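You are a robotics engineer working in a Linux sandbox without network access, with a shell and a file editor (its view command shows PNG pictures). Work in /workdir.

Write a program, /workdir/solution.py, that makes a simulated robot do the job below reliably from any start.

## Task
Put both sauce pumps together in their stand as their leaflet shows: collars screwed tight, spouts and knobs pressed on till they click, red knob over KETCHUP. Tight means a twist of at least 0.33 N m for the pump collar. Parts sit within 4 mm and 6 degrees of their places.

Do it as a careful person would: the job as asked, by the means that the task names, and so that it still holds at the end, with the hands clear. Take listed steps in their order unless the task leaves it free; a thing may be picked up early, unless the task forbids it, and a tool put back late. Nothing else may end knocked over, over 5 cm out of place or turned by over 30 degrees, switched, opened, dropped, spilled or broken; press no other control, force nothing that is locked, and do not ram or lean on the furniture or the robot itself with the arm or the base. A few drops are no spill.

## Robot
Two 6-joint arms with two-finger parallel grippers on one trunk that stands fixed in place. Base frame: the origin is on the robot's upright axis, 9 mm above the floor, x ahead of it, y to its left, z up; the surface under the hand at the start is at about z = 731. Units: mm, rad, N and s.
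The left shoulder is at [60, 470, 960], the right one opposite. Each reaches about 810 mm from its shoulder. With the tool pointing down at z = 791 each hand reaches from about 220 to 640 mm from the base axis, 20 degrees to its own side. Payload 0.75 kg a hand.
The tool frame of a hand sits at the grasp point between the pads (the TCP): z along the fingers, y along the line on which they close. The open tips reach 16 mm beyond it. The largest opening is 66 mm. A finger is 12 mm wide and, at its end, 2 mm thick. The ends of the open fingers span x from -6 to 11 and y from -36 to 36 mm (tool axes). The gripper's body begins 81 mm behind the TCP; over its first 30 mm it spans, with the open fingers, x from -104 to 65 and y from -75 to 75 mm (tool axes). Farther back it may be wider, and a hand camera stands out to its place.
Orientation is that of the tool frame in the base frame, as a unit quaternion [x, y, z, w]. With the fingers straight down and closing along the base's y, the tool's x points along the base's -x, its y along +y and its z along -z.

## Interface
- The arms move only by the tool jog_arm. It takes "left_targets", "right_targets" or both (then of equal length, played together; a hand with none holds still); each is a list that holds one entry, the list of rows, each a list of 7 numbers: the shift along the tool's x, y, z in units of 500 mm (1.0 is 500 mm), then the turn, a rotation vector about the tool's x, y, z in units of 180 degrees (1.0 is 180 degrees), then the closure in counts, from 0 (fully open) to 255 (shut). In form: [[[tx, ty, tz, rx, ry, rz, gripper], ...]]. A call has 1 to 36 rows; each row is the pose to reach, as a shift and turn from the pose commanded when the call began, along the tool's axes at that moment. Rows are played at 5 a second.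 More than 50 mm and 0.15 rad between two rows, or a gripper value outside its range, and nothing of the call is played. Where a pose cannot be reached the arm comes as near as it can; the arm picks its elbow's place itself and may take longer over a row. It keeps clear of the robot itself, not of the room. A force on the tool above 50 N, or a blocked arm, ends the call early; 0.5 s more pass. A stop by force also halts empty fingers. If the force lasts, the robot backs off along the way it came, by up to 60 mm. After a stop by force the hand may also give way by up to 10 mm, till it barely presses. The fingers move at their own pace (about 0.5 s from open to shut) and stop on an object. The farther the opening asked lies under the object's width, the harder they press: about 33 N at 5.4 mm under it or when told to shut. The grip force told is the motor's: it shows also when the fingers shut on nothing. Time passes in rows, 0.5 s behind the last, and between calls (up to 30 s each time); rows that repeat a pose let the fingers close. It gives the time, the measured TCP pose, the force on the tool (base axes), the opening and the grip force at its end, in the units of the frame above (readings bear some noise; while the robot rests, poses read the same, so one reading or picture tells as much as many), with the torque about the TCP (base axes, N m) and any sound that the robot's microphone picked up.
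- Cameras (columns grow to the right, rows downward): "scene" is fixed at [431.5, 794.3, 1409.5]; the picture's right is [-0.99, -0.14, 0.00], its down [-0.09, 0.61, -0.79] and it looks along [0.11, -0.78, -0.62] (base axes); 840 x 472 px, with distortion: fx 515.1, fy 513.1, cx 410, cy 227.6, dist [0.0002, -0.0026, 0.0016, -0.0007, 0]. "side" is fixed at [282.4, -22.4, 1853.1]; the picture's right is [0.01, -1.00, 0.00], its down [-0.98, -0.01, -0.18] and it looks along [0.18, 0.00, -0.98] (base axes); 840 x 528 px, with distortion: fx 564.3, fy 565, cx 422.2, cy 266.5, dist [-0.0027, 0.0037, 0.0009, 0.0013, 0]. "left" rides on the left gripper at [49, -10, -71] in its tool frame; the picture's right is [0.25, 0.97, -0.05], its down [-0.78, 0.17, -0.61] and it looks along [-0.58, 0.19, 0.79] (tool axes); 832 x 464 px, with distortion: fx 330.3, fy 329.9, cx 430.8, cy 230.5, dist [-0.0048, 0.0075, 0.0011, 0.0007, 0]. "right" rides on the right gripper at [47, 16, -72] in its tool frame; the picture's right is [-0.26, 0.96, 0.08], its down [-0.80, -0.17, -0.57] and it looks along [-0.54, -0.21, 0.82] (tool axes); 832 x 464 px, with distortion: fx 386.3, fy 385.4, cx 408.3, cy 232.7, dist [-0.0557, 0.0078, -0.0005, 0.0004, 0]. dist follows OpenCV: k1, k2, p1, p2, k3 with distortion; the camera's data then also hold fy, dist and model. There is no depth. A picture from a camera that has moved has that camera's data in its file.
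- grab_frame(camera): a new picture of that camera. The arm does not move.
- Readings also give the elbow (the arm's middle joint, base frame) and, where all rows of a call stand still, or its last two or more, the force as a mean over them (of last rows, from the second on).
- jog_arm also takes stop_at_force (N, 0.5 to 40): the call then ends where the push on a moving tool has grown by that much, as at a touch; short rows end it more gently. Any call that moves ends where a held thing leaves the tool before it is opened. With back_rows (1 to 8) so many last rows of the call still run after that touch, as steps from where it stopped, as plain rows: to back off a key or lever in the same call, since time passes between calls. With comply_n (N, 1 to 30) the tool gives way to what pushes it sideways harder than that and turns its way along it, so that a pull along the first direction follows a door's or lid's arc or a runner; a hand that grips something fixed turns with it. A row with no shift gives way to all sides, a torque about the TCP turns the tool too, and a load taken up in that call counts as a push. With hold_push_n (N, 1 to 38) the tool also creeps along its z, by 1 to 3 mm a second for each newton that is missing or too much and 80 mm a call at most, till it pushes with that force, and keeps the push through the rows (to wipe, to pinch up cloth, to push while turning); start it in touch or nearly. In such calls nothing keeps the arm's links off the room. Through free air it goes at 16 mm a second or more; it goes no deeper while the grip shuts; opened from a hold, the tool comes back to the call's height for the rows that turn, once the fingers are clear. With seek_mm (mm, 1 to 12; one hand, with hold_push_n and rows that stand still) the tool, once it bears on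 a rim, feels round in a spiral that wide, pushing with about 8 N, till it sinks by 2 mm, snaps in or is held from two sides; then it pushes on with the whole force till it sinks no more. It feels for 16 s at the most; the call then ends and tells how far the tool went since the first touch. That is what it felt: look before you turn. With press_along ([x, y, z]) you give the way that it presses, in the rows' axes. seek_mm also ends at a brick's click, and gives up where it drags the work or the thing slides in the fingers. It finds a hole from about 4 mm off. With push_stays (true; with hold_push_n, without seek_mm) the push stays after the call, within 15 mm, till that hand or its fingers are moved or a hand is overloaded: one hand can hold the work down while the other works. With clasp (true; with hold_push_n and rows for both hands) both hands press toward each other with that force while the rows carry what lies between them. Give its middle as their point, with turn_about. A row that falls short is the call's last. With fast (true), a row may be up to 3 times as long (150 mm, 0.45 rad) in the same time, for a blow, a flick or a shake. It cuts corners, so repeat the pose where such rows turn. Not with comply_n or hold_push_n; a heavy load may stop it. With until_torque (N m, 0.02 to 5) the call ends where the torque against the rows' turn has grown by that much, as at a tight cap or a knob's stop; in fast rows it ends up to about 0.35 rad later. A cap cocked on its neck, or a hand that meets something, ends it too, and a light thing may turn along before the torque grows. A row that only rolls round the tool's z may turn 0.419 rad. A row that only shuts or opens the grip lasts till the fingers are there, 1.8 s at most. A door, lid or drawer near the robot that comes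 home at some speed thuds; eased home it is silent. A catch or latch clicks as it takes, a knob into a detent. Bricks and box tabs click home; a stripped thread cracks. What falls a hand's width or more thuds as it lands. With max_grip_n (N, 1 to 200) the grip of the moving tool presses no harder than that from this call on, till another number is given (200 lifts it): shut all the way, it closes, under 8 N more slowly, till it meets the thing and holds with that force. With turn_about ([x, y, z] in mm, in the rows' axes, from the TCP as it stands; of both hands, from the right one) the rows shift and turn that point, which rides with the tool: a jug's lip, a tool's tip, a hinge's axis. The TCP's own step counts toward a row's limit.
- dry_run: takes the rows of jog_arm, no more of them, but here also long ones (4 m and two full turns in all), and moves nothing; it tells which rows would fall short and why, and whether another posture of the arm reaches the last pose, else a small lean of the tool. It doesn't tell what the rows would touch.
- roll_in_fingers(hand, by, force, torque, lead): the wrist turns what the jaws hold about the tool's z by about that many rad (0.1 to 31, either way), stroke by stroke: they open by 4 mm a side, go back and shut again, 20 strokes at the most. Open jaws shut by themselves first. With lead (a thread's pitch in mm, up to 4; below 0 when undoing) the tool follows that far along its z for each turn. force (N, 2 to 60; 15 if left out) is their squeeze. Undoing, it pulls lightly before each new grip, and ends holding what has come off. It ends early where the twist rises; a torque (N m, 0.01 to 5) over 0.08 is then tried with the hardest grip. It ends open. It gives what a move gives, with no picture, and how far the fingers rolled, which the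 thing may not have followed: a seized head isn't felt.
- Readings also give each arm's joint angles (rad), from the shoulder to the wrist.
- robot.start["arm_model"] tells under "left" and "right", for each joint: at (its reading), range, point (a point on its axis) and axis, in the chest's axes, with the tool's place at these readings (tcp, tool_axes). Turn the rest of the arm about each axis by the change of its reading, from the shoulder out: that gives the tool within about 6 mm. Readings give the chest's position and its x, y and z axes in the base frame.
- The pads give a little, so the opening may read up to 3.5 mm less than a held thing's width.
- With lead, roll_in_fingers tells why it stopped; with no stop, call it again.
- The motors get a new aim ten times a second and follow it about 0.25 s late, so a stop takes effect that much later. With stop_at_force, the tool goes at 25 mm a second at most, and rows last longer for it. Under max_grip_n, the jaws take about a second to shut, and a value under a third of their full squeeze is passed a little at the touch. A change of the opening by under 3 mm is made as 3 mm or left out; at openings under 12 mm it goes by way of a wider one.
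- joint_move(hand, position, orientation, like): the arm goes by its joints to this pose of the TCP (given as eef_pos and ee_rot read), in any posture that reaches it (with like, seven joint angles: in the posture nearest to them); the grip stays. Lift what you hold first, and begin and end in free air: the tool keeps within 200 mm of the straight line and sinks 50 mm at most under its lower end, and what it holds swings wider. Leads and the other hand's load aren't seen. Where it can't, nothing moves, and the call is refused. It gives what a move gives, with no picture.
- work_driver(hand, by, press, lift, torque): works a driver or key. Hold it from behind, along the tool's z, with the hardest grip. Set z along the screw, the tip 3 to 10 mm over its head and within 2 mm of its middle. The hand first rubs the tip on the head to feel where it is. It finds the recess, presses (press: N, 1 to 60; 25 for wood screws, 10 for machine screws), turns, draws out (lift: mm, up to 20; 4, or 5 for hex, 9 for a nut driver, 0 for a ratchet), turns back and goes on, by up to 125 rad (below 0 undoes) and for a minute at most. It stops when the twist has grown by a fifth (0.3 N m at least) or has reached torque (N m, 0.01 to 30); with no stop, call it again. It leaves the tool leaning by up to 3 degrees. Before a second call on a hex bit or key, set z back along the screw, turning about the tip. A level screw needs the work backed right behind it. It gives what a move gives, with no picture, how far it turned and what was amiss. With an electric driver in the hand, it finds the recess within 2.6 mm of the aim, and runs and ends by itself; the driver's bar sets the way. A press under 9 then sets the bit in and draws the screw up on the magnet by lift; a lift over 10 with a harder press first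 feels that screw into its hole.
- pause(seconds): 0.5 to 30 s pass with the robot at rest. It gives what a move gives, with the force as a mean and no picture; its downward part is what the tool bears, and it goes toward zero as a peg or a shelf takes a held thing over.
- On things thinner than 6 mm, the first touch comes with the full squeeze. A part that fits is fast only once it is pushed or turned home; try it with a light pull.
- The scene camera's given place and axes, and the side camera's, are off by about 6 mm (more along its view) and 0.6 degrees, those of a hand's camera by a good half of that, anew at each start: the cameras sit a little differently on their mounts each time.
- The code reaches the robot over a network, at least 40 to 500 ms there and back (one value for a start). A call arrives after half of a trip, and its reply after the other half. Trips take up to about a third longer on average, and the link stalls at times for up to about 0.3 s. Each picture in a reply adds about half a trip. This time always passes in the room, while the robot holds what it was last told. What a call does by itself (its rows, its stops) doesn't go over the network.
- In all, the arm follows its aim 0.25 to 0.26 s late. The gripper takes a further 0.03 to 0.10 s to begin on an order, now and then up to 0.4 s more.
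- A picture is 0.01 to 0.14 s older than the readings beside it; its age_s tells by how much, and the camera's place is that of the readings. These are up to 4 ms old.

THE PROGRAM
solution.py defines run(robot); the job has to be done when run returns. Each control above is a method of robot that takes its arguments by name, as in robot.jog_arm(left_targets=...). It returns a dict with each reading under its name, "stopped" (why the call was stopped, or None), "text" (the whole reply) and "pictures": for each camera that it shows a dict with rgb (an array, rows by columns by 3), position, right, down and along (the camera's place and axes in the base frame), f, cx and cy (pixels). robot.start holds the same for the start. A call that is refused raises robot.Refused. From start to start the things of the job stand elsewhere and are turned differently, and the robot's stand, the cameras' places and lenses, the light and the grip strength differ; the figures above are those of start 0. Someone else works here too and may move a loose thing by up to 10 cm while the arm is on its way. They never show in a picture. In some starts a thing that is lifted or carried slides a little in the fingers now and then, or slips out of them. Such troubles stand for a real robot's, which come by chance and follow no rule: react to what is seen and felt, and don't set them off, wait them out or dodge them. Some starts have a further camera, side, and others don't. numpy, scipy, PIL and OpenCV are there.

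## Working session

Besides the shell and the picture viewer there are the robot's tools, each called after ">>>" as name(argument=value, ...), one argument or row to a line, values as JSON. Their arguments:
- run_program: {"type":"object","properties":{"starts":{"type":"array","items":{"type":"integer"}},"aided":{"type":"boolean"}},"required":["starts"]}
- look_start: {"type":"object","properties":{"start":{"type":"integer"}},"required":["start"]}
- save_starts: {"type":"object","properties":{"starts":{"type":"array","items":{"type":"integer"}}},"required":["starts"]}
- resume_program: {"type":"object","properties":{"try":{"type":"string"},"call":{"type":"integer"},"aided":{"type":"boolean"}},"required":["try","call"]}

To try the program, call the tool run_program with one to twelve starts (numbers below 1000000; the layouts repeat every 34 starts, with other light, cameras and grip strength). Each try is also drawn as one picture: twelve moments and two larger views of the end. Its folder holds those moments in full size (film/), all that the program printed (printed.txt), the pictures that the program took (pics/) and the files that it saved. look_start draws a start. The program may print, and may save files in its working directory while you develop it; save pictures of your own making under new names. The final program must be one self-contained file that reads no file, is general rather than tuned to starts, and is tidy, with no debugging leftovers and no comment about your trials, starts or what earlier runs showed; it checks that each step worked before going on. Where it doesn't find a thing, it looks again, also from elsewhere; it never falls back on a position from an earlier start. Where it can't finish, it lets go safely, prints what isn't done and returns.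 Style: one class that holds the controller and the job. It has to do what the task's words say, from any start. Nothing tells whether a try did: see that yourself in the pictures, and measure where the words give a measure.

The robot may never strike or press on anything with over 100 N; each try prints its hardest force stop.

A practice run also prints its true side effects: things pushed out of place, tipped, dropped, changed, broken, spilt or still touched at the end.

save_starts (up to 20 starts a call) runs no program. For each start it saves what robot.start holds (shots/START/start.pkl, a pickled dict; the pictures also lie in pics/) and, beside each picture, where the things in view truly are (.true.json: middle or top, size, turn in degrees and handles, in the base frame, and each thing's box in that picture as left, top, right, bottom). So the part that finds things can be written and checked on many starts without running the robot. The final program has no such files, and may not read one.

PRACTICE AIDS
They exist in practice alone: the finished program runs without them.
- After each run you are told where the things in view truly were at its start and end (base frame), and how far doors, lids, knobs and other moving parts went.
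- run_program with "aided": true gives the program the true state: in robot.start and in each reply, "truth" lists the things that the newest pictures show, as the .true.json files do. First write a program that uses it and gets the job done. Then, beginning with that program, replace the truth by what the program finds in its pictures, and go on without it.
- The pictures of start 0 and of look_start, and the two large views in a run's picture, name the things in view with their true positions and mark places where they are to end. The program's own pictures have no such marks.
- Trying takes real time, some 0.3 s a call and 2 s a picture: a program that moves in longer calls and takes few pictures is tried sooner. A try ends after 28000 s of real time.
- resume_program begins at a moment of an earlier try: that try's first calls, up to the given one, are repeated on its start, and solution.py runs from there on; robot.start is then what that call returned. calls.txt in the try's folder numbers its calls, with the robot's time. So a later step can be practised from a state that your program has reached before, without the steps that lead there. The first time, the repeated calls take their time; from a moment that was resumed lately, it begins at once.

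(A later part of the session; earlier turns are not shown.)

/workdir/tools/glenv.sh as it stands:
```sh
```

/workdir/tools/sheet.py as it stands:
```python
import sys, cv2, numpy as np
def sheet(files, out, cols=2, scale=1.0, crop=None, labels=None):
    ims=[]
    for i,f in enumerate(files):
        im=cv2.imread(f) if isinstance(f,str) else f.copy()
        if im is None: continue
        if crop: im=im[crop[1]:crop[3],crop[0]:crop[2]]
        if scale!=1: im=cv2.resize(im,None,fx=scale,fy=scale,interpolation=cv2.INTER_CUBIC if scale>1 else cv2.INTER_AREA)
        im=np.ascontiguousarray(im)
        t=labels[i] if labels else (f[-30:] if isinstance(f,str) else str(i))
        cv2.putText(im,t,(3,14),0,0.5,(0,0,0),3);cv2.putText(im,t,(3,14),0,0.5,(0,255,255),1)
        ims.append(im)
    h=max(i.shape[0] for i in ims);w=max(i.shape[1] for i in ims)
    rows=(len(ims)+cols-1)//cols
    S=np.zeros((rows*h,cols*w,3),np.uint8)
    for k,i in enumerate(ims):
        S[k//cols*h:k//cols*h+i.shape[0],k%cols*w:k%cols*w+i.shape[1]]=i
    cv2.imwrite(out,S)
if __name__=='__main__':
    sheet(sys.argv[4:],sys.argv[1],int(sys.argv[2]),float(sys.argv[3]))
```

```bash
cd /workdir && sed -n 301,600p code/h_job.py; cat code/z_end.py
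```

```text
    def seat(self, part, berth, T):
        part.T, part.parent, part.bay, part.known = T, berth.host, berth.bay, True
        self.seated[berth.kind.name, berth.bay] = part

    def pose_in(self, berth, part):
        """The pose of a part in the host of a berth, if it lies there; else None."""
        kind = berth.kind
        T, level = nearest_like(kind, self.in_frame(berth.host, self.pose_of(part)), berth.T), pose(at=min(kind.mouth, 2 * kind.shape.middle[2]) * Z * (not kind.pushes))
        miss = gap(berth.T @ level, T @ level)
        self.robot.say("pose_in", kind.name, miss / ([DEG] * 3 + [1] * 3), part.fit)
        straight = norm(miss[:2]) < (16 if kind.proud > 3 else 4) * DEG and abs(miss[2]) < (20 if kind.proud > 3 else 6) * DEG
        return T if straight and norm(miss[3:5]) < 4.5 and -6 < miss[5] < kind.proud else None

    def check_seat(self, part, *cameras):
        """Makes sure that a part lies in its berth; what is hidden in the barrel must not show anywhere near."""
        kind, berth = part.kind, self.berth(part.kind, part.bay)
        self.stir(berth.host)
        shows = self.inspect(part, *cameras)
        if kind.name in HIDDEN:
            astray = (self.find(part, self.views[-len(cameras):]) > PLAIN
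                      and norm((self.pose_of(part) - self.over(berth, kind.mouth))[:3, 3]) < 150)
            T = self.pose_in(berth, part) if astray else berth.T
        else:
            T = self.pose_in(berth, part) if shows or self.find(part, self.views[-len(cameras):]) else None
        if T is None:
            self.hang(part, self.mat, (2, 2, 2, 1, 1, 1))
            self.seated.pop((kind.name, part.bay)).bay = None
            raise RuntimeError(f"the {kind.name} is not in its place")
        part.T, part.parent, part.known = T, berth.host, True
        part.home = {"plunger": T[2, 3] - kind.seat[2] < 2, "collar": False}.get(kind.name, not kind.pushes or self.clicks > part.clicks)

    def press(self, arm, home, most):
        """Pushes the tool down to a pose, harder whenever it is held up, until a click is heard or the push is at its most."""
        def height():
            return (self.pose_of(arm.tool) - home)[2, 3]

        clicks, force, lead = self.clicks, 4, 0
        while self.clicks == clicks and height() > 0 and force <= most:
            was = height()
            self.glide(arm, shifted(home, max(was - lead, 0) * Z), 3, -force * Z)
            force, lead = (force, 5) if was - height() > 1.5 else (force + 6, 0)
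        self.glide(arm, shifted(home, height() * Z), push=0 * Z)

    def push_home(self, part):
        """Presses a push fit that has been put in: a plunger down on its spring, the others until they click."""
        kind, pushes = part.kind, part.kind.pushes
        costs = [self.holds(arm, part, self.pose_of(part)[None], self.grips_of(pushes), pushes.openings, 35)[0][0]
                 + pushes.costs for arm in self.arms]
        if not np.isfinite(np.min(costs)):
            raise RuntimeError(f"the {kind.name} cannot be reached")
        hand, number = np.unravel_index(np.argmin(costs), np.shape(costs))
        arm = self.arms[hand]
        tool, cameras = self.approach(arm, part, pushes, number), [arm.hand]
        if kind.name == "spout":
            cameras = self.onlookers(arm, self.pose_of(part)[:3, 3] + 30 * Z, self.reach(arm, np.array([tool, backed(tool, 42)]))[0])
        self.open_to(arm, 0)
        self.point_ahead(arm, part, cameras)
        self.press(arm, shifted(self.pose_of(arm.tool), (kind.seat[2] - part.T[2, 3] - 8) * Z), 46)
        self.withdraw(arm)
        self.loosen(part, (2, 2, 2, .7, .7, 3))
        self.check_seat(part, *cameras)

    def widest_swing(self, collar):
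        """The arm, the grip and the first and last azimuth of the widest swing round a collar's axis."""
        axis, found = pose(at=self.over(self.berth(collar.kind, collar.bay), 4)[:3, 3]), []
        for arm, (tips, *_) in itertools.product(self.arms, grips((0, 0, 15), 0, tilts=range(20, 91, 5), beyond=10, play=0)):
            grip = stretched(tips, self.scale) @ pose(at=-TIPS)
            azimuths = np.arctan2(*(axis[:3, 3] - arm.shoulder)[1::-1]) + np.arange(70, -71, -4) * DEG
            tools = axis @ pose(about(Z, azimuths)) @ grip
            q, margin = self.reach(arm, tools, BENT)
            room = self.room(shifted(tools, -4 * Z), hand_balls(58 * self.scale), self.obstacles(collar), 9).min(0)
            ends = np.flatnonzero(np.diff(np.r_[False, (margin > .02) & (q[:, 4] > .27) & (room > 2), False]))
            found += [(b - a + q[a:b, 4].min(), Record(arm=arm, grip=grip, first=azimuths[a], last=azimuths[b - 1]))
                      for a, b in ends.reshape(-1, 2) if b - a > 4]
        if not found:
            raise RuntimeError("the collar cannot be reached")
        return max(found, key=lambda swing: swing[0])[1]

    def screw(self, collar):
        """Turns a collar down, stroke by stroke, until it is tight.

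        It is run down with so light a grip that the fingers slide at the thread's end, before the stand would turn along.
        When it resists or sinks no more, the full grip turns it by small steps and the twist is read after each.
        """
        swing, pivot = self.widest_swing(collar), self.pose_of(collar)[:3, 3]
        arm, first, last = swing.arm, swing.first, swing.last

        def tool_at(azimuth):
            return pose(about(Z, azimuth), pivot) @ swing.grip

        def height():
            return collar.T[2, 3] - collar.kind.seat[2]

        def sweep(start, end, squeeze=0):
            arm.opening, arm.squeeze = 0 if squeeze else 58 * self.scale, squeeze or FULL_SQUEEZE
            self.drive(arm, self.trace(arm, tool_at(start + (end - start) * eased(abs(end - start) / .115))),
                       -2 * Z if squeeze else None)
            self.robot.say("sweep", round((end - start) / DEG), squeeze, arm.moment[2], arm.force, arm.width, gap(tool_at(end), self.pose_of(arm.tool))[2:] / ([DEG] + [1] * 3))
            return arm.moment[2]

        def wrench(start):
            twists = []
            while len(twists) < (8 if max(twists, default=0) > .22 else 3) and max(twists, default=0) < VERY_TIGHT:
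                twists.append(sweep(start, start - 2.5 * DEG, FULL_SQUEEZE))
                start -= 2.5 * DEG
            return start, max(twists) > TIGHT

        arm.opening, arm.release = 58 * self.scale, np.array([58])
        middle = np.clip(np.arctan2(*(pivot - arm.shoulder)[1::-1]), last + 15 * DEG, first - 10 * DEG)
        self.make_room(arm, self.reach(arm, tool_at(np.linspace(first, last, 5)), BENT)[0])
        self.travel(arm, self.reach(arm, backed(tool_at(middle), 30), BENT)[0])
        self.look(arm.hand)
        pivot, azimuth, turned, heights, stalled, tight = self.pose_of(collar)[:3, 3], middle, 0, {}, False, False
        self.close_in(arm, tool_at(middle), 1.3)
        while turned < 10 * np.pi and not tight:
            heights[turned] = height()
            if height() < 2.2:
                first, last = min(first, middle + 36 * DEG), max(last, middle - 30 * DEG)
            sweep(azimuth, first)
            twist, azimuth, turned = sweep(first, last, 24 if stalled else 12), last, turned + first - last
            strain = twist + norm(gap(tool_at(last), self.pose_of(arm.tool))[3:5]) / 30
            self.stir(collar.parent)
            self.loosen(collar, (1, 1, 0, .5, .5, 1.2))
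            self.look(arm.hand)
            pivot[2] = self.pose_of(collar)[2, 3]
            stalled = any(turned - then > 2.5 and was - height() < .45 for then, was in heights.items())
            self.robot.say("collar", round(turned / 2 / np.pi, 2), collar.T[:3, 3] - collar.kind.seat, self.pose_of(collar)[:3, 3] - pivot, collar.fit, "stand", self.stand.T[:2, 3], round(heading(self.stand.T) / DEG, 1))
            if height() < 3 and (stalled or strain > .17 + .06 * height()):
                sweep(last, middle + 10 * DEG)
                azimuth, tight = wrench(middle + 10 * DEG)
        self.withdraw(arm)
        self.loosen(self.stand, (0, 0, 2, 3, 3, 0), .5)
        self.loosen(collar, (1.5, 1.5, 0, .7, .7, 2))
        self.check_seat(collar, arm.hand)
        collar.home = tight and height() < 3

    def choose(self, berth):
        """The loose part for a berth: one that already lies on it, else the one on its side, or the knob in its colour.

        A ball or spring that was lost right over the barrel and shows nowhere has fallen in.
        """
        def distance(part):
            return norm((self.pose_of(part) - self.over(berth))[:2, 3])

        def merit(part):
            if berth.kind.name == "knob":
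                return (part.red if part.known else .3) * berth.bay * self.ketchup
            return part.known, distance(part) < 50, part.T[1, 3] * berth.bay

        parts = self.loose(berth.kind.name)
        for part in parts:
            if not part.known:
                may_be_in = berth.kind.name in HIDDEN and distance(part) < 12
                if not self.seek(part) and may_be_in:
                    part.T, part.known = self.in_frame(self.mat, self.over(berth)), True
        part = max(parts, key=merit)
        if not part.known or any(other.picks and not other.known for other in parts):
            raise RuntimeError(f"the {berth.kind.name} is not to be seen")
        return part

    def neighbour(self, part, poses, within):
        """The other loose part that comes nearest to a part at some poses, if within so many mm."""
        balls = np.insert(part.kind.cloud * self.scale, 3, 0, axis=1)
        others = [other for other in self.parts[1:] if other.parent is self.mat and other.known and other is not part
                  and other.misses < 2]
        gaps = [self.room(poses, balls, [(other.shape, self.pose_of(other), self.scale)], within).min() for other in others]
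        return others[np.argmin(gaps)] if min(gaps, default=within) < within else None

    def in_the_way(self, part, berth):
        return self.neighbour(part, np.array([self.over(berth, height) for height in (0, berth.kind.mouth)]), 8)

    def take(self, part, goals):
        """Picks a part up with the grip that suits its way to one of some poses."""
        part.picks, part.misses = part.picks + 1, part.misses + 1
        plan, tipped = self.plan(part, goals, 2 + 2 * part.picks), None
        if not np.isfinite(plan.cost) and part.T[2, 2] < .6:
            tipped = self.spots(part, tipped=True)
            plan = self.plan(part, tipped, 99)
        if not np.isfinite(plan.cost):
            part.known = False
            raise RuntimeError(f"the {part.kind.name} cannot be reached")
        plan.arm.spots = tipped if plan.spot is None else plan.spot[None]
        self.pick(plan.arm, part, plan.grip)
        part.misses = 0

    def fetch(self, berth):
        """Picks up the part for a berth, unless it turns out to lie there; first, what lies in the way."""
        part, kind = self.choose(berth), berth.kind
        T, part.clicks, self.wanted = self.pose_in(berth, part), self.clicks, part
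        if T is not None:
            part.home = kind.proud < 3
            return self.seat(part, berth, T)
        for other in self.parts[1:]:
            if self.troubled and other.doubted and other.bay is None and other is not part:
                self.seek(other)
        self.troubled = False
        other = self.in_the_way(part, berth) or part.misses > 2 and self.neighbour(part, self.pose_of(part)[None], 35)
        return self.take(other, self.spots(other)) if other else self.take(part, self.over(berth, kind.drop)[None])

    def loose(self, name):
        return [part for part in self.parts if part.shape == name and part.bay is None]

    def free_ball(self):
        """One step toward getting a ball out from behind the stand, where no hand reaches; tells whether none is there.

        It is nudged along with the foot of a barrel, which can be done only until the lids are on.
        """
        arm = max(self.arms, key=lambda arm: bool(arm.held))
        for part in self.loose("ball") + self.loose("barrel"):
            if not (part.known or arm.held):
                self.seek(part)
        ball = next((ball for ball in self.loose("ball") if ball.known and ball.T[0, 3] > 55 and abs(ball.T[1, 3]) < 128), None)
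        if arm.held and (not ball or arm.spots is not None or arm.tries > 2):
            arm.tries += 1
            return self.set_down(arm, self.spots(arm.held) if arm.spots is None or arm.tries > 2 else arm.spots)
        if not ball:
            return True
        way = unit((np.array([85, np.copysign(170, ball.T[1, 3]), 0]) - ball.T[:3, 3]) * [1, 1, 0])
        start, end = (self.in_world(self.mat, pose(at=np.maximum(ball.T[:3, 3] + by * way, (78, -999, 5.5)))) for by in (-32, 5))
        if not arm.held:
            return self.take(min(self.loose("barrel"), key=lambda part: (part.misses, norm(part.T[:3, 3] - ball.T[:3, 3]))), start[None])
        arm.tries += 1
        place, postures = self.carry(arm, start[None], 45)
        cameras = self.onlookers(arm, self.pose_of(ball)[:3, 3] + 8 * Z, postures, 40)
        self.check_held(arm, *cameras)
        tool = nearest_like(arm.held.kind, place, self.pose_of(arm.held)) @ inverse(arm.held.T)
        self.close_in(arm, tool, 1.5, 7)
        self.glide(arm, shifted(tool, (end - start)[:3, 3]), 2.5)
        self.glide(arm, shifted(tool, 45 * Z))
        arm.tries = 0
        self.look(*self.cameras)
        self.find(ball, self.views[-len(self.cameras):])
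        return False

    def advance(self, berth):
        """One step toward having a part home in a berth, from the state that things are in; tells whether it is home."""
        kind, key = berth.kind, (berth.kind.name, berth.bay)
        part, place = self.seated.get(key), self.over(berth, kind.mouth)[:3, 3]
        arm = min(self.arms, key=lambda arm: (not arm.held, norm(place - arm.shoulder)))
        if arm.held:
            arm.tries += 1
            if arm.tries > 2 or arm.held is not self.wanted or self.in_the_way(arm.held, berth):
                self.set_down(arm, self.spots(arm.held))
            elif arm.spots is None:
                self.insert(arm, berth)
            else:
                self.set_down(arm, arm.spots)
        elif not part:
            self.fetch(berth)
        elif kind.name == "collar":
            self.screw(part)
        elif kind.pushes and self.clicks == part.clicks:
            self.push_home(part)
        elif self.watch(arm, place, rise=50):
            self.check_seat(part, arm.hand)
        return key in self.seated and self.seated[key].home

    def leave(self):
        """Lays down what the hands still hold and takes them clear."""
        for arm in self.arms:
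            if arm.held:
                self.set_down(arm, self.spots(arm.held))
            self.park(arm)
        return True

    def persist(self, times, step, *arguments):
        """Repeats a step until it tells that it is done, clearing up after each trouble."""
        troubles = RuntimeError, ValueError, self.robot.Refused
        for _ in range(times):
            try:
                if step(*arguments):
                    return True
            except troubles as trouble:
                print("Trouble:", str(trouble)[:80])
                with contextlib.suppress(*troubles):
                    self.recover()
        return False

    def steps(self):
        """The kinds of part and their bays, in the leaflet's order."""
        return [(kind, bay) for kind in KINDS.values() for bay in sorted(kind.bays, key=lambda bay: bay * self.mat.T[1, 3])]

    def put_in(self, kind, bay):
        if kind.name == "lid" and len(self.loose("lid")) == 2:
            self.persist(24, self.free_ball)
        return self.persist(30, self.advance, self.berth(kind, bay))

    def run(self):
        ready = self.persist(4, self.survey)
        left = list(itertools.dropwhile(lambda step: ready and self.put_in(*step), self.steps()))
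        if ready and not self.persist(4, self.leave):
            print("The hands could not be taken clear.")
        print("Not done: " + ", ".join(kind.name for kind, _ in left) if left else "Both pumps are put together.")

def run(robot):
    PumpAssembly(robot).run()
```

```bash
cd /workdir && . tools/env.sh; cat tools/env.sh; cat tools/dev.py; cat dev.json; cat tools/view.py | head -60
```

```text
. /workdir/tools/glenv.sh
export LP_NUM_THREADS=0 OPENBLAS_NUM_THREADS=1 MALLOC_MMAP_THRESHOLD_=1000000000 MALLOC_TRIM_THRESHOLD_=1000000000
bgrun(){ python -c "import subprocess,sys;subprocess.Popen(sys.argv[2:],stdout=open(sys.argv[1],'w'),stderr=subprocess.STDOUT,stdin=subprocess.DEVNULL,start_new_session=True,preexec_fn=lambda:__import__('os').nice(15))" "$@"; }
waittrain(){ for i in $(seq 1 114); do pgrep -f "python3.13 tools/train.py" >/dev/null || break; sleep 5; done; }
train2(){ rm -f /dev/shm/n*.bin; bgrun /tmp/train11.log python tools/train.py "$@"; sleep 3; bgrun /tmp/train12.log python tools/train.py "$@"; }
export PYTHONPATH=$PYTHONPATH:/workdir/tools:/workdir/build
tr_(){ awk -v a=$2 -v b=$3 '$1>=a && $1<=b' $(python -c "import view;print(view.folder('$1'))")/trace.txt | grep -v " trace \|  -> (\[" | sed -E 's/ +/ /g;s/\[ /[/g;s/^ ?([0-9]+) [0-9.]+/\1/;s/ \([0-9.]+s\)//;s/ left / L /;s/ right / R /' | cut -c1-${4:-150}; }
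ts_(){ tr_ $1 $2 $3 200 | grep -v "^[0-9]* travel\|^[0-9]* watch\|^[0-9]* find .* 0.00 \|^[0-9]* approach \| withdraw \|^[0-9]* -> \|^[0-9]* carry\|^[0-9]* choose" | awk '/glide/{sub(/\] \[[^]]*\] F/,"] F");sub(/Mz [^ ]* /,"")} {print}' | cut -c1-${4:-130}; }
"""Development wrapper: logs calls, looks and states. Options in /workdir/dev.json."""
import sys,os,json,pickle,gzip,time,glob,traceback,shutil,functools,numpy as np
sys.path[:0]=['/workdir/build']
import sol
from sol import *
np.set_printoptions(precision=1,suppress=True,linewidth=170)
def desc(T):z=T[:3,2];return f'{T[:3,3]} t{np.degrees(np.arccos(np.clip(-z[2],-1,1))):.0f} a{np.degrees(np.arctan2(z[1],z[0])):.0f}'
def pdesc(T):return f'{T[:3,3]} tilt {np.degrees(np.arccos(np.clip(T[2,2],-1,1))):.1f} yaw {np.degrees(heading(T)):.1f}'
def short(v):
    if isinstance(v,Record):
        if hasattr(v,'hand'):return v.hand
        if hasattr(v,'kind'):return f'{v.kind.name}#{getattr(v,"number",v.bay)}'
        if hasattr(v,'name'):return v.name
        if hasattr(v,'number'):return str(v.shape)
        return '{'+' '.join(f'{k}={short(x)}' for k,x in vars(v).items())+'}'
    if isinstance(v,np.ndarray):return desc(v) if v.shape==(4,4) else str(v) if v.size<8 else f'arr{v.shape}'
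    if isinstance(v,(tuple,list)):return '('+','.join(short(x) for x in v[:6])+')'
    if isinstance(v,dict):return ','.join(map(str,v))
    if isinstance(v,float):return f'{v:.2f}'
    return str(v)
def save(c,path):
    d={k:v for k,v in vars(c).items() if k not in('robot','net')}
    with gzip.open(path,'wb',1) as f:pickle.dump(d,f)
def load(path,robot=None,cls=None):
    c=object.__new__(cls or PumpAssembly);vars(c).update(pickle.load(gzip.open(path)));c.robot=robot;c.net=sol.load_net()
    if not hasattr(c,'mat'):
        c.mat,c.stand=c.frames[:2];c.mat.shape,c.stand.shape='mat','stand';c.stand.T=np.eye(4);c.landmarks.pop(1);c.stand.kind,c.stand.bay,c.stand.fit=STAND,None,None;c.parts.insert(0,c.stand);c.surveyed=True;c.clicks=0
        for p in c.seated.values():
            if p.parent is c.mat:p.parent=c.stand
            if p.kind.name in('ball','spring'):p.T=pose(at=KINDS[p.kind.name].seat)
        for a in c.arms:a.squeeze=200;a.last_opening=a.opening
    if not hasattr(c,'moves'):
        c.moves=0
        for v in c.views:v.moves=-1
    if not hasattr(c,'troubled'):c.troubled=False;c.wanted=c.arms[0].held or c.arms[1].held
    for p in c.parts:
        if not hasattr(p,"flat"):p.flat=True
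        if not hasattr(p,'misses'):p.misses=0;p.doubted=False
        p.kind=KINDS.get(p.kind.name,STAND)
        if not hasattr(p,'home'):p.home=p.bay is not None;p.picks=p.turned=p.clicks=0
    return c
class Logged:
    def __init__(s,robot,n=0):s.r=robot;s.start=robot.start;s.n=n;s.t=robot.start.get('time',0);s.f=open('trace.txt','w',1);s.depth=0;s.log=open('calls.pkl','wb');s.looks=open('looks.pkl','wb');s.pic={};s.truth=None;s.mark=n;s.began=time.time();s.fits={}
    def say(s,*a):print(f'{s.n:4} {s.t:6.1f} '+' '*s.depth,*a,file=s.f)
    c=None;plan=None
    def drop(s,k):
        """opens the fingers during a carry, once for each entry of OPT drops"""
        arm=next((a for a in (s.c.arms if s.c else []) if a.held and a.hand+'_targets' in k),None)
        if not arm or arm.opening or arm.held.shape not in OPT.get('drops',[]):return False
        if s.plan is None or s.plan[0] is not arm.held:s.plan=[arm.held,np.random.randint(4,42)]
        rows=k[arm.hand+'_targets'][0];at=s.plan[1];s.plan[1]-=len(rows)
        if at>=len(rows) or at>29:return False
        at=max(at,0);rows=(rows+rows[-1:]*3)[:at+3];g=int(max(255-255*(arm.width+12)/66,0))
        k[arm.hand+'_targets']=[rows[:at]+[r[:6]+[g] for r in rows[at:]]+rows[-1:]*4];OPT['drops'].remove(arm.held.shape);s.plan=None;return True
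    def __getattr__(s,name):
        def call(**k):
            if s.n-s.mark>OPT.get('patience',130) or time.time()-s.began>60*OPT.get('minutes',70):raise SystemExit('dev limit')
            fake=name=='jog_arm' and s.drop(k)
            try:r=getattr(s.r,name)(**k)
            except s.r.Refused as e:s.say('REFUSED',name,e);raise
            if fake:r['stopped']='stopped: TEST DROP';s.mark=s.n
            s.n+=1;s.t=r.get('time',s.t)
            for cam in r.get('pictures') or {}:s.pic[cam]=s.n
            if r.get('truth'):s.truth=r['truth']
            pickle.dump((s.n,name,k,{a:b for a,b in r.items() if a!='pictures'}),s.log);s.log.flush()
            ex=[l for l in r['text'].split('\n') if 'ound' in l and 'round' not in l or 'heard' in l or 'microph' in l]
            if r.get('stopped') or ex:s.say('!!',r.get('stopped'),*ex)
            return r
        return s.r.Refused if name=='Refused' else call
QUIET=set('''look_from get_clear loose blur neighbour in_the_way take onlookers point_ahead scale add_part listen add_frame loosen size angles base_of pose_of in_world in_frame hang twists belief believe in_sight fit take_in look ground guesses lay note_pose note play drive reach
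 cruise trace room obstacles load apart routes grips_of crowding strain holds spots berth over stir check_grip grips_well advance check_held make_room run pictures persist steps seat pose_in fetch lower_in'''.split())
class Dev(PumpAssembly):
    def steps(c):return [(k,b) for k,b in super().steps() if not((k.name,b) in c.seated and c.seated[k.name,b].home) and k.name not in OPT.get('skip',[]) and b*OPT.get('bay',0)>=0]
    def persist(c,times,step,*a):return True if step==c.survey and c.surveyed else super().persist(times,step,*a)
    def take_in(c,pictures,*a,**k):
        t=time.process_time();r=super().take_in(pictures,*a,**k);R=c.robot
        frames=[(f.shape,c.pose_of(f),c.size(f),getattr(f,'fit',None),f.number,bool(f.parent and f.parent.arm)) for f in c.frames if f.shape and f.known]
        for name,v in zip(pictures,c.views[-len(pictures):]):
            pickle.dump(dict(n=R.pic.get(name,0),name=name,pic={k:x for k,x in pictures[name].items() if k!='rgb'},labels=cv2.imencode('.png',v.labels)[1],C=c.pose_of(v.camera),frames=frames,truth=R.truth,
                             offsets=c.offsets,tools={a.hand:(c.pose_of(a.tool),float(a.width),c.angles(a)) for a in c.arms}),R.looks)
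        R.looks.flush();R.fits={p.number:p.fit for p in c.parts};R.say('look',*pictures,f'stand {r:.2f}',' '.join(f'{p.kind.name[:3]}{p.number}:{p.fit:.2f}' for p in c.parts if p.fit is not None and (p.fit<.6 or p.parent.arm or p is getattr(c,'focus',None))),f'({time.process_time()-t:.1f}s)',
                              *[f'held {pdesc(c.pose_of(a.held))}' for a in c.arms if a.held]);return r
def traced(name):
    f=getattr(PumpAssembly,name)
    def g(c,*a,**k):
        R=c.robot
        if name in OPT.get('keep',['put_in','insert','screw','seek','set_down','pick','push_home','recover']):
            vs=c.views;c.views=[Record(**{**vars(v),'rgb':None}) for v in vs] if c.seated else vs;save(c,f'state_{R.n:04}_{name}.pkl');c.views=vs
        if name=='approach':c.focus=a[1]
        if name in('put_in','screw','push_home'):
            R.mark=R.n;R.say('real',round((time.time()-R.began)/60,1))
            if name=='put_in' and a[0].name==OPT.get('until'):raise SystemExit('dev end')
        leaf=name in('glide','open_to','travel','hop','find','plan','choose','redness','inspect')
        if not leaf and name!='close_in':R.say(name,*map(short,a),*[f'{x}={short(y)}' for x,y in k.items()])
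        R.depth+=1;t=time.process_time()
        try:r=f(c,*a,**k)
        except Exception as e:R.say('xx',name,repr(e)[:200]);raise
        finally:R.depth-=1
        t=time.process_time()-t;t=f'({t:.1f}s)' if t>.3 else ''
        if name=='glide':e=gap(a[1],c.pose_of(a[0].tool));R.say(name,a[0].hand,desc(a[1]),'err',e[3:],np.degrees(e[:3]),'F',a[0].force,'Mz',a[0].moment[2],'w',a[0].width,*map(short,k.values()))
        elif name=='open_to':R.say(name,a[0].hand,short(float(a[1])),'->',a[0].width)
        elif name in('travel','hop'):R.say(name,a[0].hand,desc(c.pose_of(a[0].tool)),'err',gap(links(a[0].shoulder,a[1])[3],c.base_of(a[0].tool))[3:] if a[1:] else '',t)
        elif name=='find':R.say(name,short(a[0]),f'{a[0].fit:.2f}',pdesc(c.pose_of(a[0])),t)
        elif name=='inspect':
            if a[0].fit is not None and a[0].fit!=R.fits.get(a[0].number):R.say('refit',short(a[0]),f'{a[0].fit:.2f}',pdesc(c.pose_of(a[0])),t)
        elif leaf:R.say(name,*map(short,a),'->',short(r),t)
        elif r is not None and name not in('carry',) and not(name in('close_in','watch') and r):R.say(' ->',short(r))
        return r
    return g
OPT=json.load(open('/workdir/dev.json')) if os.path.exists('/workdir/dev.json') else {}
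if '_start' in os.getcwd():OPT.update(OPT.get('per',{}).get(os.getcwd().split('_start')[1].split('_')[0],{}))
for n,f in vars(PumpAssembly).items():
    if callable(f) and n not in QUIET and n not in OPT.get('quiet',[]) and not n.startswith('_') and not isinstance(f,staticmethod):setattr(Dev,n,traced(n))
def run(robot):
    t0=time.process_time();open('code.py.txt','w').write(open('/workdir/build/sol.py').read().split('\nWEIGHTS = ')[0])
    if robot.start.get('time',0)>0:
        here=os.getcwd().split('_start')[1].split('_')[0]
        path=[p for p in OPT['states'] if p.split('_start')[1].split('/')[0].split('_')[0]==here][0];R=Logged(robot,int(path.split('state_')[1][:4]));c=load('/workdir/runs/'+path,R,Dev)
    else:R=Logged(robot);c=Dev(R)
    R.c=c
    try:
        if OPT.get('script'):exec(open('/workdir/'+OPT['script']).read(),{**globals(),'c':c,'R':R})
        else:c.run()
    except SystemExit as e:R.say(e);print(e)
    except Exception:R.say(traceback.format_exc());print(traceback.format_exc()[-400:])
    save(c,f'state_{R.n:04}_end.pkl');print(f'calls {R.n} time {R.t:.0f} cpu {time.process_time()-t0:.0f} seated {len(c.seated)}')
{"minutes": 16, "patience": 170, "until": "barrel", "drops": ["pan", "grate", "jar", "lid"], "per": {"110": {"skip": ["pan", "grate"], "drops": ["jar", "jar", "lid", "lid"]}, "111": {"skip": ["pan", "grate"], "drops": ["lid", "lid", "lid"]}, "107": {"until": "jar", "drops": ["pan", "pan", "grate", "grate"]}, "109": {"until": "jar", "drops": ["pan", "pan", "grate", "grate"]}, "112": {"until": "jar", "drops": ["pan", "pan", "pan"]}, "113": {"until": "jar", "drops": ["grate", "grate", "grate"]}}}
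"""python tools/view.py RUN N[:cam][,N..] [zoom=part#|held|shape] [mode=o|r|l] [cols=3] [r=60] [px=400]"""
import sys,glob,pickle,numpy as np,cv2
sys.path[:0]=['/workdir/tools','/workdir/build']
from sol import *
from sheet import sheet
PAL=np.random.default_rng(3).integers(40,255,(256,3)).astype('u1');PAL[0]=0;PAL[1]=(30,70,30);PAL[3]=70;PAL[255]=0
def items_of(path):
    out=[]
    with open(path,'rb') as f:
        while 1:
            try:out.append(pickle.load(f))
            except Exception:return out
def folder(r):return r if '/' in r else glob.glob(f'/workdir/runs/{r}')[0] if glob.glob(f'/workdir/runs/{r}') else sorted(glob.glob(f'/workdir/runs/{r.replace("_","_start")}' if '_' in r else f'/workdir/runs/{r}_*')+glob.glob(f'/workdir/runs/{r.replace("_","_start")}_*'))[0]
def undist(bgr,p):
    real,ideal=(np.array([[p['f'],0,p['cx']],[0,fy,p['cy']],[0,0,1]]) for fy in(p.get('fy',p['f']),p['f']))
    return cv2.remap(bgr,*cv2.initUndistortRectifyMap(real,np.array(p.get('dist',np.zeros(5)),float),None,ideal,bgr.shape[1::-1],cv2.CV_32FC1),cv2.INTER_CUBIC,borderMode=cv2.BORDER_REPLICATE)
INDEX={}
def file_of(d,k):
    if d not in INDEX:
        import json;INDEX[d]={}
        for f in sorted(glob.glob(d+'/pics/*.json')):
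            if '.true' not in f:j=json.load(open(f));INDEX[d].setdefault((tuple(j['position']),tuple(j['along']),j.get('age_s')),f[:-4]+'png')
    p=k['pic'];return INDEX[d].get((tuple(map(float,p['position'])),tuple(map(float,p['along'])),p.get('age_s')),f"{d}/pics/{k['n']:03}_{k['name']}.png")
def image(d,k):return undist(cv2.imread(file_of(d,k)),k['pic'])
def draw(bgr,k,mode='o',zoom=None,r=60,px=400):
    p=k['pic'];Ci=inverse(k['C']);f=p['f'];cen=np.array([p['cx'],p['cy']]);h,w=bgr.shape[:2];ang=np.arctan2(p['right'][2],-p['down'][2])
    if mode=='l':bgr=PAL[k['labels'] if k['labels'].ndim==2 and k['labels'].shape[1]>1 else cv2.imdecode(k['labels'],0)]
    A=np.eye(3)[:2];size=(w,h)
    if k['name'] in HANDS and abs(ang)>np.pi/2:A=np.array([[-1.,0,w-1],[0,-1,h-1]])
    if zoom is not None:
        if zoom=='tips':P=apply(Ci@min(k['tools'].values(),key=lambda t:np.abs(apply(Ci@t[0],TIPS)[:2]).sum()/max(apply(Ci@t[0],TIPS)[2],1))[0],TIPS)
        elif ',' in zoom:P=apply(Ci,np.array(eval(zoom),float))
        else:
            g=[x for x in k['frames'] if x[0]!='finger' and(zoom=='held' and x[5] or str(x[4])==zoom or x[0]==zoom)]
            P=min((apply(scaled(Ci@x[1],x[2]),MESHES[x[0]].middle) for x in g),key=lambda P:norm(P[:2])+1e3*(P[2]<0)) if g else np.array([0,0,100.])
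        m=P[:2]/P[2]*f+cen;s=px/2/(r*f/P[2]);A=cv2.getRotationMatrix2D(tuple(m),np.degrees(ang),s);A[:,2]+=px/2-m;size=(px,px)
    im=cv2.warpAffine(bgr,A,size,flags=cv2.INTER_NEAREST if mode=='l' else cv2.INTER_CUBIC)
    if mode!='r':
        e=outline([(MESHES[x[0]],scaled(Ci@x[1],x[2])) for x in k['frames']],f,3 if zoom is None else 5/s);uv=(e.P[:,:2]/e.P[:,2:]*f+cen)@A[:,:2].T+A[:,2]
        for (u,v),i in zip(uv,e.item):
            if 0<=u<size[0]-1 and 0<=v<size[1]-1:im[round(v):round(v)+1+(zoom is not None),round(u):round(u)+1+(zoom is not None)]=(255,255,255) if mode=='l' else (255,0,255) if k['frames'][i][0] in KINDS else (0,255,255)
    return im
if __name__=='__main__':
    d=folder(sys.argv[1]);K=items_of(d+'/looks.pkl');o=dict(a.split('=') for a in sys.argv[3:]);ims=[];lab=[]
    for t in sys.argv[2].split(','):
        n,_,cam=t.partition(':');a,_,b=n.partition('-')
        for k in K:
            if int(a)<=k['n']<=int(b or a) and k['name'].startswith(cam):
                for m in o.get('mode','o'):ims.append(draw(image(d,k),k,m,o.get('zoom'),float(o.get('r',60)),int(o.get('px',400))));lab.append(f"{k['n']} {k['name']}")
    sheet(ims,'/workdir/v/a.png',min(len(ims),int(o.get('cols',4 if 'zoom' in o else 2))),float(o.get('scale',1)),labels=lab)
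```

```bash
cd /workdir && . tools/env.sh; ts_ 023_106 0 400 150 | cut -c1-170 | head -150
```

```text
0 survey
4 find_stand left,right,scene,side
4 look side stand 0.61
4 look scene stand 0.62
4 look R stand 0.64
4 look L stand 0.59
4 look_round left
5 hop L [280.2 47.2 1069.1] t1 a-145 err [-5.4 -5.2 3.7] 
7 look L stand 0.65
9 look L stand 0.67
11 look L stand 0.65
13 look L stand 0.63 sta1:0.46
13 look_round right
14 hop R [308.4 -181.5 1065.5] t3 a-131 err [1.1 -6. -1.5] 
16 look R stand 0.63
18 look R stand 0.60
20 look R stand 0.63
22 look R stand 0.63
22 find pan#23 0.81 [403.6 251. 750. ] tilt 0.0 yaw 24.2
22 find grate#24 0.73 [387. -353.4 749.9] tilt 0.0 yaw -13.0
22 find jar#25 0.83 [631.9 -257. 749.9] tilt 0.0 yaw 161.3
22 find jar#26 0.81 [626.4 154.1 750. ] tilt 0.0 yaw -147.8
22 find lid#27 0.89 [626.9 278.6 750. ] tilt 0.0 yaw -176.5
22 find lid#28 0.80 [612.8 -424.6 749.9] tilt 0.0 yaw 74.2
22 find barrel#29 0.80 [538.5 -214.4 749.9] tilt 0.0 yaw -75.2
22 find barrel#30 0.79 [546. 118. 750.] tilt 0.0 yaw 159.5
22 find spout#31 0.70 [530.1 -313.1 760.4] tilt 92.0 yaw 53.4
22 find spout#32 0.73 [474.5 292. 760.5] tilt 92.0 yaw -177.0
22 find plunger#33 0.79 [401.6 48.4 750. ] tilt 0.0 yaw 7.6
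22 find plunger#34 0.81 [415.4 107.1 750. ] tilt 0.0 yaw -37.4
22 find collar#35 0.81 [478.1 -237.7 749.9] tilt 0.0 yaw 160.8
22 find collar#36 0.80 [390.7 -77.5 750. ] tilt 0.0 yaw 58.8
22 find spring#37 0.69 [470.6 131.2 749.5] tilt 0.0 yaw -142.5
22 find spring#38 0.71 [585.3 -321.9 749.5] tilt 0.0 yaw -168.8
22 redness knob#39 33 -> 0.63 
22 find knob#39 0.75 [477.8 -320.2 749.9] tilt 0.0 yaw -136.2
22 redness knob#40 33 -> 0.07 
22 find knob#40 0.78 [501.9 176.4 750. ] tilt 0.0 yaw -142.9
22 find ball#41 0.74 [536.2 233.1 750.9] tilt 0.0 yaw -1.4
22 find ball#42 0.68 [558.3 -263.2 750. ] tilt 0.0 yaw -1.4
22 redness stand#1 8 1 -> 0.44 
22 redness stand#1 8 -1 -> 0.12 
22 real 2.6
22 put_in pan 0
22 pose_in pan [-0. 0. 25.6 -80.2 311.7 -8.2] 0.8093645484949833
22 plan pan#23 arr(1, 4, 4) 4 -> {cost=8.43 arm=left grip=183 spot=None} 
22 pick L pan#23 183
24 look L stand 0.72 pan23:0.73 bal41:0.00
25 glide L [429.1 251.4 785.3] t25 a114 err [-0.4 0.3 0.8] F [0.5 -1.1 2.1] w 12.1
26 look L stand 0.75 pan23:0.99 lid27:0.52
27 glide L [427.7 254.6 769.4] t25 a114 err [-0.3 0.2 -0.5] F [0.2 -0.2 3.2] w 12.1
28 open_to L 0.00 -> 2.0
29 glide L [427.7 254.6 804.4] t25 a114 err [-1.1 0.3 -1.7] F [-0.3 0.5 -4.6] w 2.0
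30 look L stand 0.74 pan23:0.98 lid27:0.59 held [402.5 250.7 782.3] tilt 0.1 yaw -155.4
30 insert L pan#0
31 !! stopped: TEST DROP
31 xx travel RuntimeError('the L arm was stopped: TEST DROP')
31 xx carry RuntimeError('the L arm was stopped: TEST DROP')
31 xx insert RuntimeError('the L arm was stopped: TEST DROP')
31 recover
32 open_to L 12.15 -> 12.1
33 hop L [426. 232.6 858.4] t20 a112 err [0.2 -9.3 -1.3] 
34 glide L [429. 225.5 899.6] t20 a111 err [0.2 1.1 -0. ] F [-0.3 0.5 -3. ] w 12.1
34 seek pan#23
36 look scene side stand 0.73 lid28:0.51 spo31:0.48 spr37:0.56 spr38:0.27 bal41:0.50
38 look L stand 0.83
38 find pan#23 0.65 [407.3 251.2 747.3] tilt 5.6 yaw 24.1 
38 park left
40 hop R [461. -408.8 956.2] t13 a-174 err [-5.5 -5.1 0.7] 
42 look R stand 0.65 pan23:0.72 jar26:0.21 spo32:0.44 bal41:0.55
42 find pan#23 0.77 [402.9 251.6 748. ] tilt 0.0 yaw 25.0 
42 pose_in pan [-0. 0. 26.4 -81.4 312.5 -8.2] 0.7660550458715596
42 plan pan#23 arr(1, 4, 4) 6 -> {cost=8.44 arm=left grip=183 spot=None} 
42 pick L pan#23 183
44 look L stand 0.77 pan23:0.74
45 glide L [428. 252.3 784.3] t25 a115 err [-1. -0.1 -0.1] F [0.6 -0.8 2. ] w 12.5
46 look L stand 0.77 pan23:0.97 lid27:0.59
47 glide L [426.6 255.2 768.6] t25 a115 err [-0.4 0.1 0.8] F [1.2 -1.7 1.6] w 12.5
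48 open_to L 0.00 -> 2.0
49 glide L [426.6 255.2 803.6] t25 a115 err [-0.6 0.7 -0.1] F [-0.5 -0.3 -4.3] w 2.0
50 look L stand 0.75 pan23:1.00 held [401.7 251.4 781.5] tilt 0.3 yaw -154.9
50 insert L pan#0
50 park right
56 look L R stand 0.71 pan23:0.70 held [471.2 -46.5 768.4] tilt 1.2 yaw -1.6
57 glide L [449.6 -40.2 784.6] t25 a-90 err [1.8 -1.3 4.7] F [4. -3. 0.4] w 2.0
58 glide L [449.6 -40.2 784.6] t25 a-90 err [0.3 -0.6 0.3] F [-0.4 -0.9 2. ] w 2.0
60 look L R stand 0.69 pan23:0.59 spr37:0.26 held [473.5 -47.7 762.4] tilt 0.3 yaw -1.2
61 glide L [449.7 -40. 778. ] t25 a-90 err [0. 0.5 -0.5] F [-1.7 1.9 3. ] w 2.0
63 look L R stand 0.73 pan23:0.87 held [473.2 -46.1 755.8] tilt 0.8 yaw -0.9
64 glide L [449.6 -39.7 777.3] t25 a-90 err [-1. -0.7 0.5] F [10. -11. -3.4] w 2.0
65 open_to L 12.16 -> 11.7
66 glide L [448.4 -31.2 820.2] t25 a-91 err [-1.2 -1.6 1.3] F [9.9 -10.1 -3. ] w 11.7
66 check_seat pan#23 L right
68 look L R stand 0.70 pan23:0.53
68 pose_in pan [0.5 -0.1 0.2 -0.5 0.3 -0.8] 0.5306122448979592
68 real 4.6
68 put_in grate 0
68 pose_in grate [-0.5 0. -12. -84.1 -325.6 -7.6] None
68 plan grate#24 arr(1, 4, 4) 4 -> {cost=3.66 arm=right grip=267 spot=None} 
68 pick R grate#24 267
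70 look R stand 0.79 gra24:0.93
71 glide R [386.8 -351.9 788.2] t0 a8 err [-0.9 0.8 0.1] F [0.5 0.8 3. ] w 49.9
72 look R stand 0.83 gra24:0.93
73 glide R [386.8 -351.8 772.2] t0 a131 err [-1.4 0.7 0.9] F [0.8 1.7 1.9] w 49.9
74 glide R [386.8 -351.8 772.2] t0 a131 err [-0.7 -0.5 0.8] F [-5.8 -1. 2.8] w 49.9
75 open_to R 0.00 -> 40.2
76 glide R [386.8 -351.8 807.2] t0 a131 err [-1.6 -0.5 -2.4] F [-0.4 -0.5 -6.1] w 40.2
77 look R stand 0.78 gra24:0.88 held [384.4 -354.9 779.6] tilt 0.0 yaw 167.0
77 insert R grate#0
77 park left
79 !! stopped: TEST DROP heard: thud
79 xx travel RuntimeError('the R arm was stopped: TEST DROP')
79 xx carry RuntimeError('the R arm was stopped: TEST DROP')
79 xx insert RuntimeError('the R arm was stopped: TEST DROP')
79 recover
80 open_to R 50.33 -> 49.9
81 hop R [439.3 -41.5 955.6] t26 a18 err [2.9 -10.3 -3.1] 
82 glide R [430.3 -44. 996.6] t26 a18 err [1.4 -1. 0.1] F [-0.1 -0.3 -3.7] w 49.9
82 seek grate#24
84 look scene side stand 0.70 pan23:0.34 spo31:0.56 col36:0.09 spr38:0.34
84 find collar#36 0.58 [382.3 -76.3 746.3] tilt 11.1 yaw -14.6 
86 look R stand 0.66 pan23:0.34 spr37:0.58
86 find grate#24 0.62 [430.9 -72.3 747.9] tilt 0.0 yaw 177.5 
86 pose_in grate [-0.6 0.2 -1.3 -43.4 -28.2 -10.3] 0.6206896551724138
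86 plan grate#24 arr(1, 4, 4) 6 -> {cost=inf arm=left grip=0 spot=None} 
86 recover
86 seek grate#24
88 look scene side stand 0.73 pan23:0.36 spo31:0.53 plu34:0.45 spr38:0.36
90 look R stand 0.68 pan23:0.35
90 find grate#24 0.52 [434.7 -83.5 778.4] tilt 20.5 yaw 2.5
91 hop L [359.3 438.6 1093. ] t22 a-5 err [5.2 -5.6 2.8] 
93 look L stand 0.64 pan23:0.23 gra24:0.04 lid28:0.30 spo31:0.26 spr38:0.46 bal41:0.38
93 find grate#24 0.55 [435.8 -76.4 749.2] tilt 2.4 yaw -1.2
93 find grate#24 0.61 [432.5 -76.6 748.6] tilt 2.4 yaw -2.4
93 pose_in grate [-1.2 -2.3 -1.3 -42. -32.6 -9.6] 0.6086956521739131
93 plan grate#24 arr(1, 4, 4) 8 -> {cost=19.51 arm=right grip=15 spot=None} 
93 pick R grate#24 15
95 look R stand 0.67 pan23:0.59 gra24:0.68 col36:0.50
96 glide R [428.5 -109.4 789.8] t5 a63 err [0.8 -1.1 0.5] F [-0.8 -1. 3. ] w 49.9
97 look R stand 0.60 sta1:0.47 pan23:0.45 gra24:0.72
98 glide R [428.9 -108.6 775.1] t3 a55 err [0.1 -1.3 0.1] F [-4.6 -5.6 2.6] w 49.5
99 open_to R 0.00 -> 13.3
99 xx pick RuntimeError('the grate is not in the grip')
99 recover
100 look R stand 0.17 sta1:0.04 pan23:0.14 gra24:0.00 col36:0.53 held [436. -73.8 751.1] tilt 2.9 yaw -2.6
101 open_to R 50.33 -> 50.3
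102 glide R [431.6 -108. 818.4] t4 a52 err [-0.8 -0.2 -2.1] F [0.8 -0.2 -3.2] w 50.3
102 seek grate#24
104 look scene side stand 0.73 pan23:0.19 spo31:0.38 spr38:0.34 kno39:0.57
106 look R stand 0.65 pan23:0.34 jar25:0.47 spr37:0.57
```

```bash
cd /workdir && . tools/env.sh; ts_ 023_106 106 400 130 | grep -v "glide\|open_to\|hop\|park" | head -50; python tools/view.py 023_106 86,90,95,97,100,106 mode=o cols=2 scale=.9
```

```text
106 look R stand 0.65 pan23:0.34 jar25:0.47 spr37:0.57
106 look_round right
108 look R stand 0.70 pan23:0.35
110 look R stand 0.75
112 look R stand 0.77 sta1:0.50
114 look R stand 0.71 sta1:0.24 pan23:0.33 spr38:0.57 kno39:0.35
116 look R stand 0.76 pan23:0.50 plu34:0.40 col36:0.52
116 look_round left
118 look L stand 0.73 pan23:0.34 spr37:0.00
120 look L stand 0.75 sta1:0.47 pan23:0.31
122 look L stand 0.85
124 look L stand 0.72 sta1:0.60 plu33:0.29
126 look L stand 0.78
126 xx choose RuntimeError('the grate is not to be seen')
126 recover
126 seek grate#24
128 look scene side stand 0.73 pan23:0.41 jar25:0.55 spo31:0.54 plu34:0.60
130 look R stand 0.67 pan23:0.41 jar25:0.47
130 look_round right
132 look R stand 0.68 pan23:0.29
134 look R stand 0.75
136 look R stand 0.79 sta1:0.54
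138 look R stand 0.70 sta1:0.32 pan23:0.30 spr38:0.57 kno39:0.22
140 look R stand 0.75 col36:0.52
140 look_round left
142 look L stand 0.70 pan23:0.28 spo32:0.58 spr37:0.43
144 look L stand 0.76 sta1:0.50 pan23:0.33
146 look L stand 0.85
148 look L stand 0.70 sta1:0.47 pan23:0.52 plu33:0.38
150 look L stand 0.80
150 xx choose RuntimeError('the grate is not to be seen')
150 recover
150 seek grate#24
152 look scene side stand 0.72 pan23:0.34 jar25:0.54 spo31:0.51
154 look R stand 0.67 pan23:0.26
154 look_round right
156 look R stand 0.67 pan23:0.39
158 look R stand 0.74 kno39:0.58
160 look R stand 0.80 sta1:0.47
162 look R stand 0.73 sta1:0.31 pan23:0.45
164 look R stand 0.79
164 look_round left
166 look L stand 0.72 pan23:0.37 spr37:0.50
168 look L stand 0.76 sta1:0.47 pan23:0.31
170 look L stand 0.86
172 look L stand 0.73 sta1:0.58 plu33:0.22
174 look L stand 0.78
174 xx choose RuntimeError('the grate is not to be seen')
174 recover
174 seek grate#24
```

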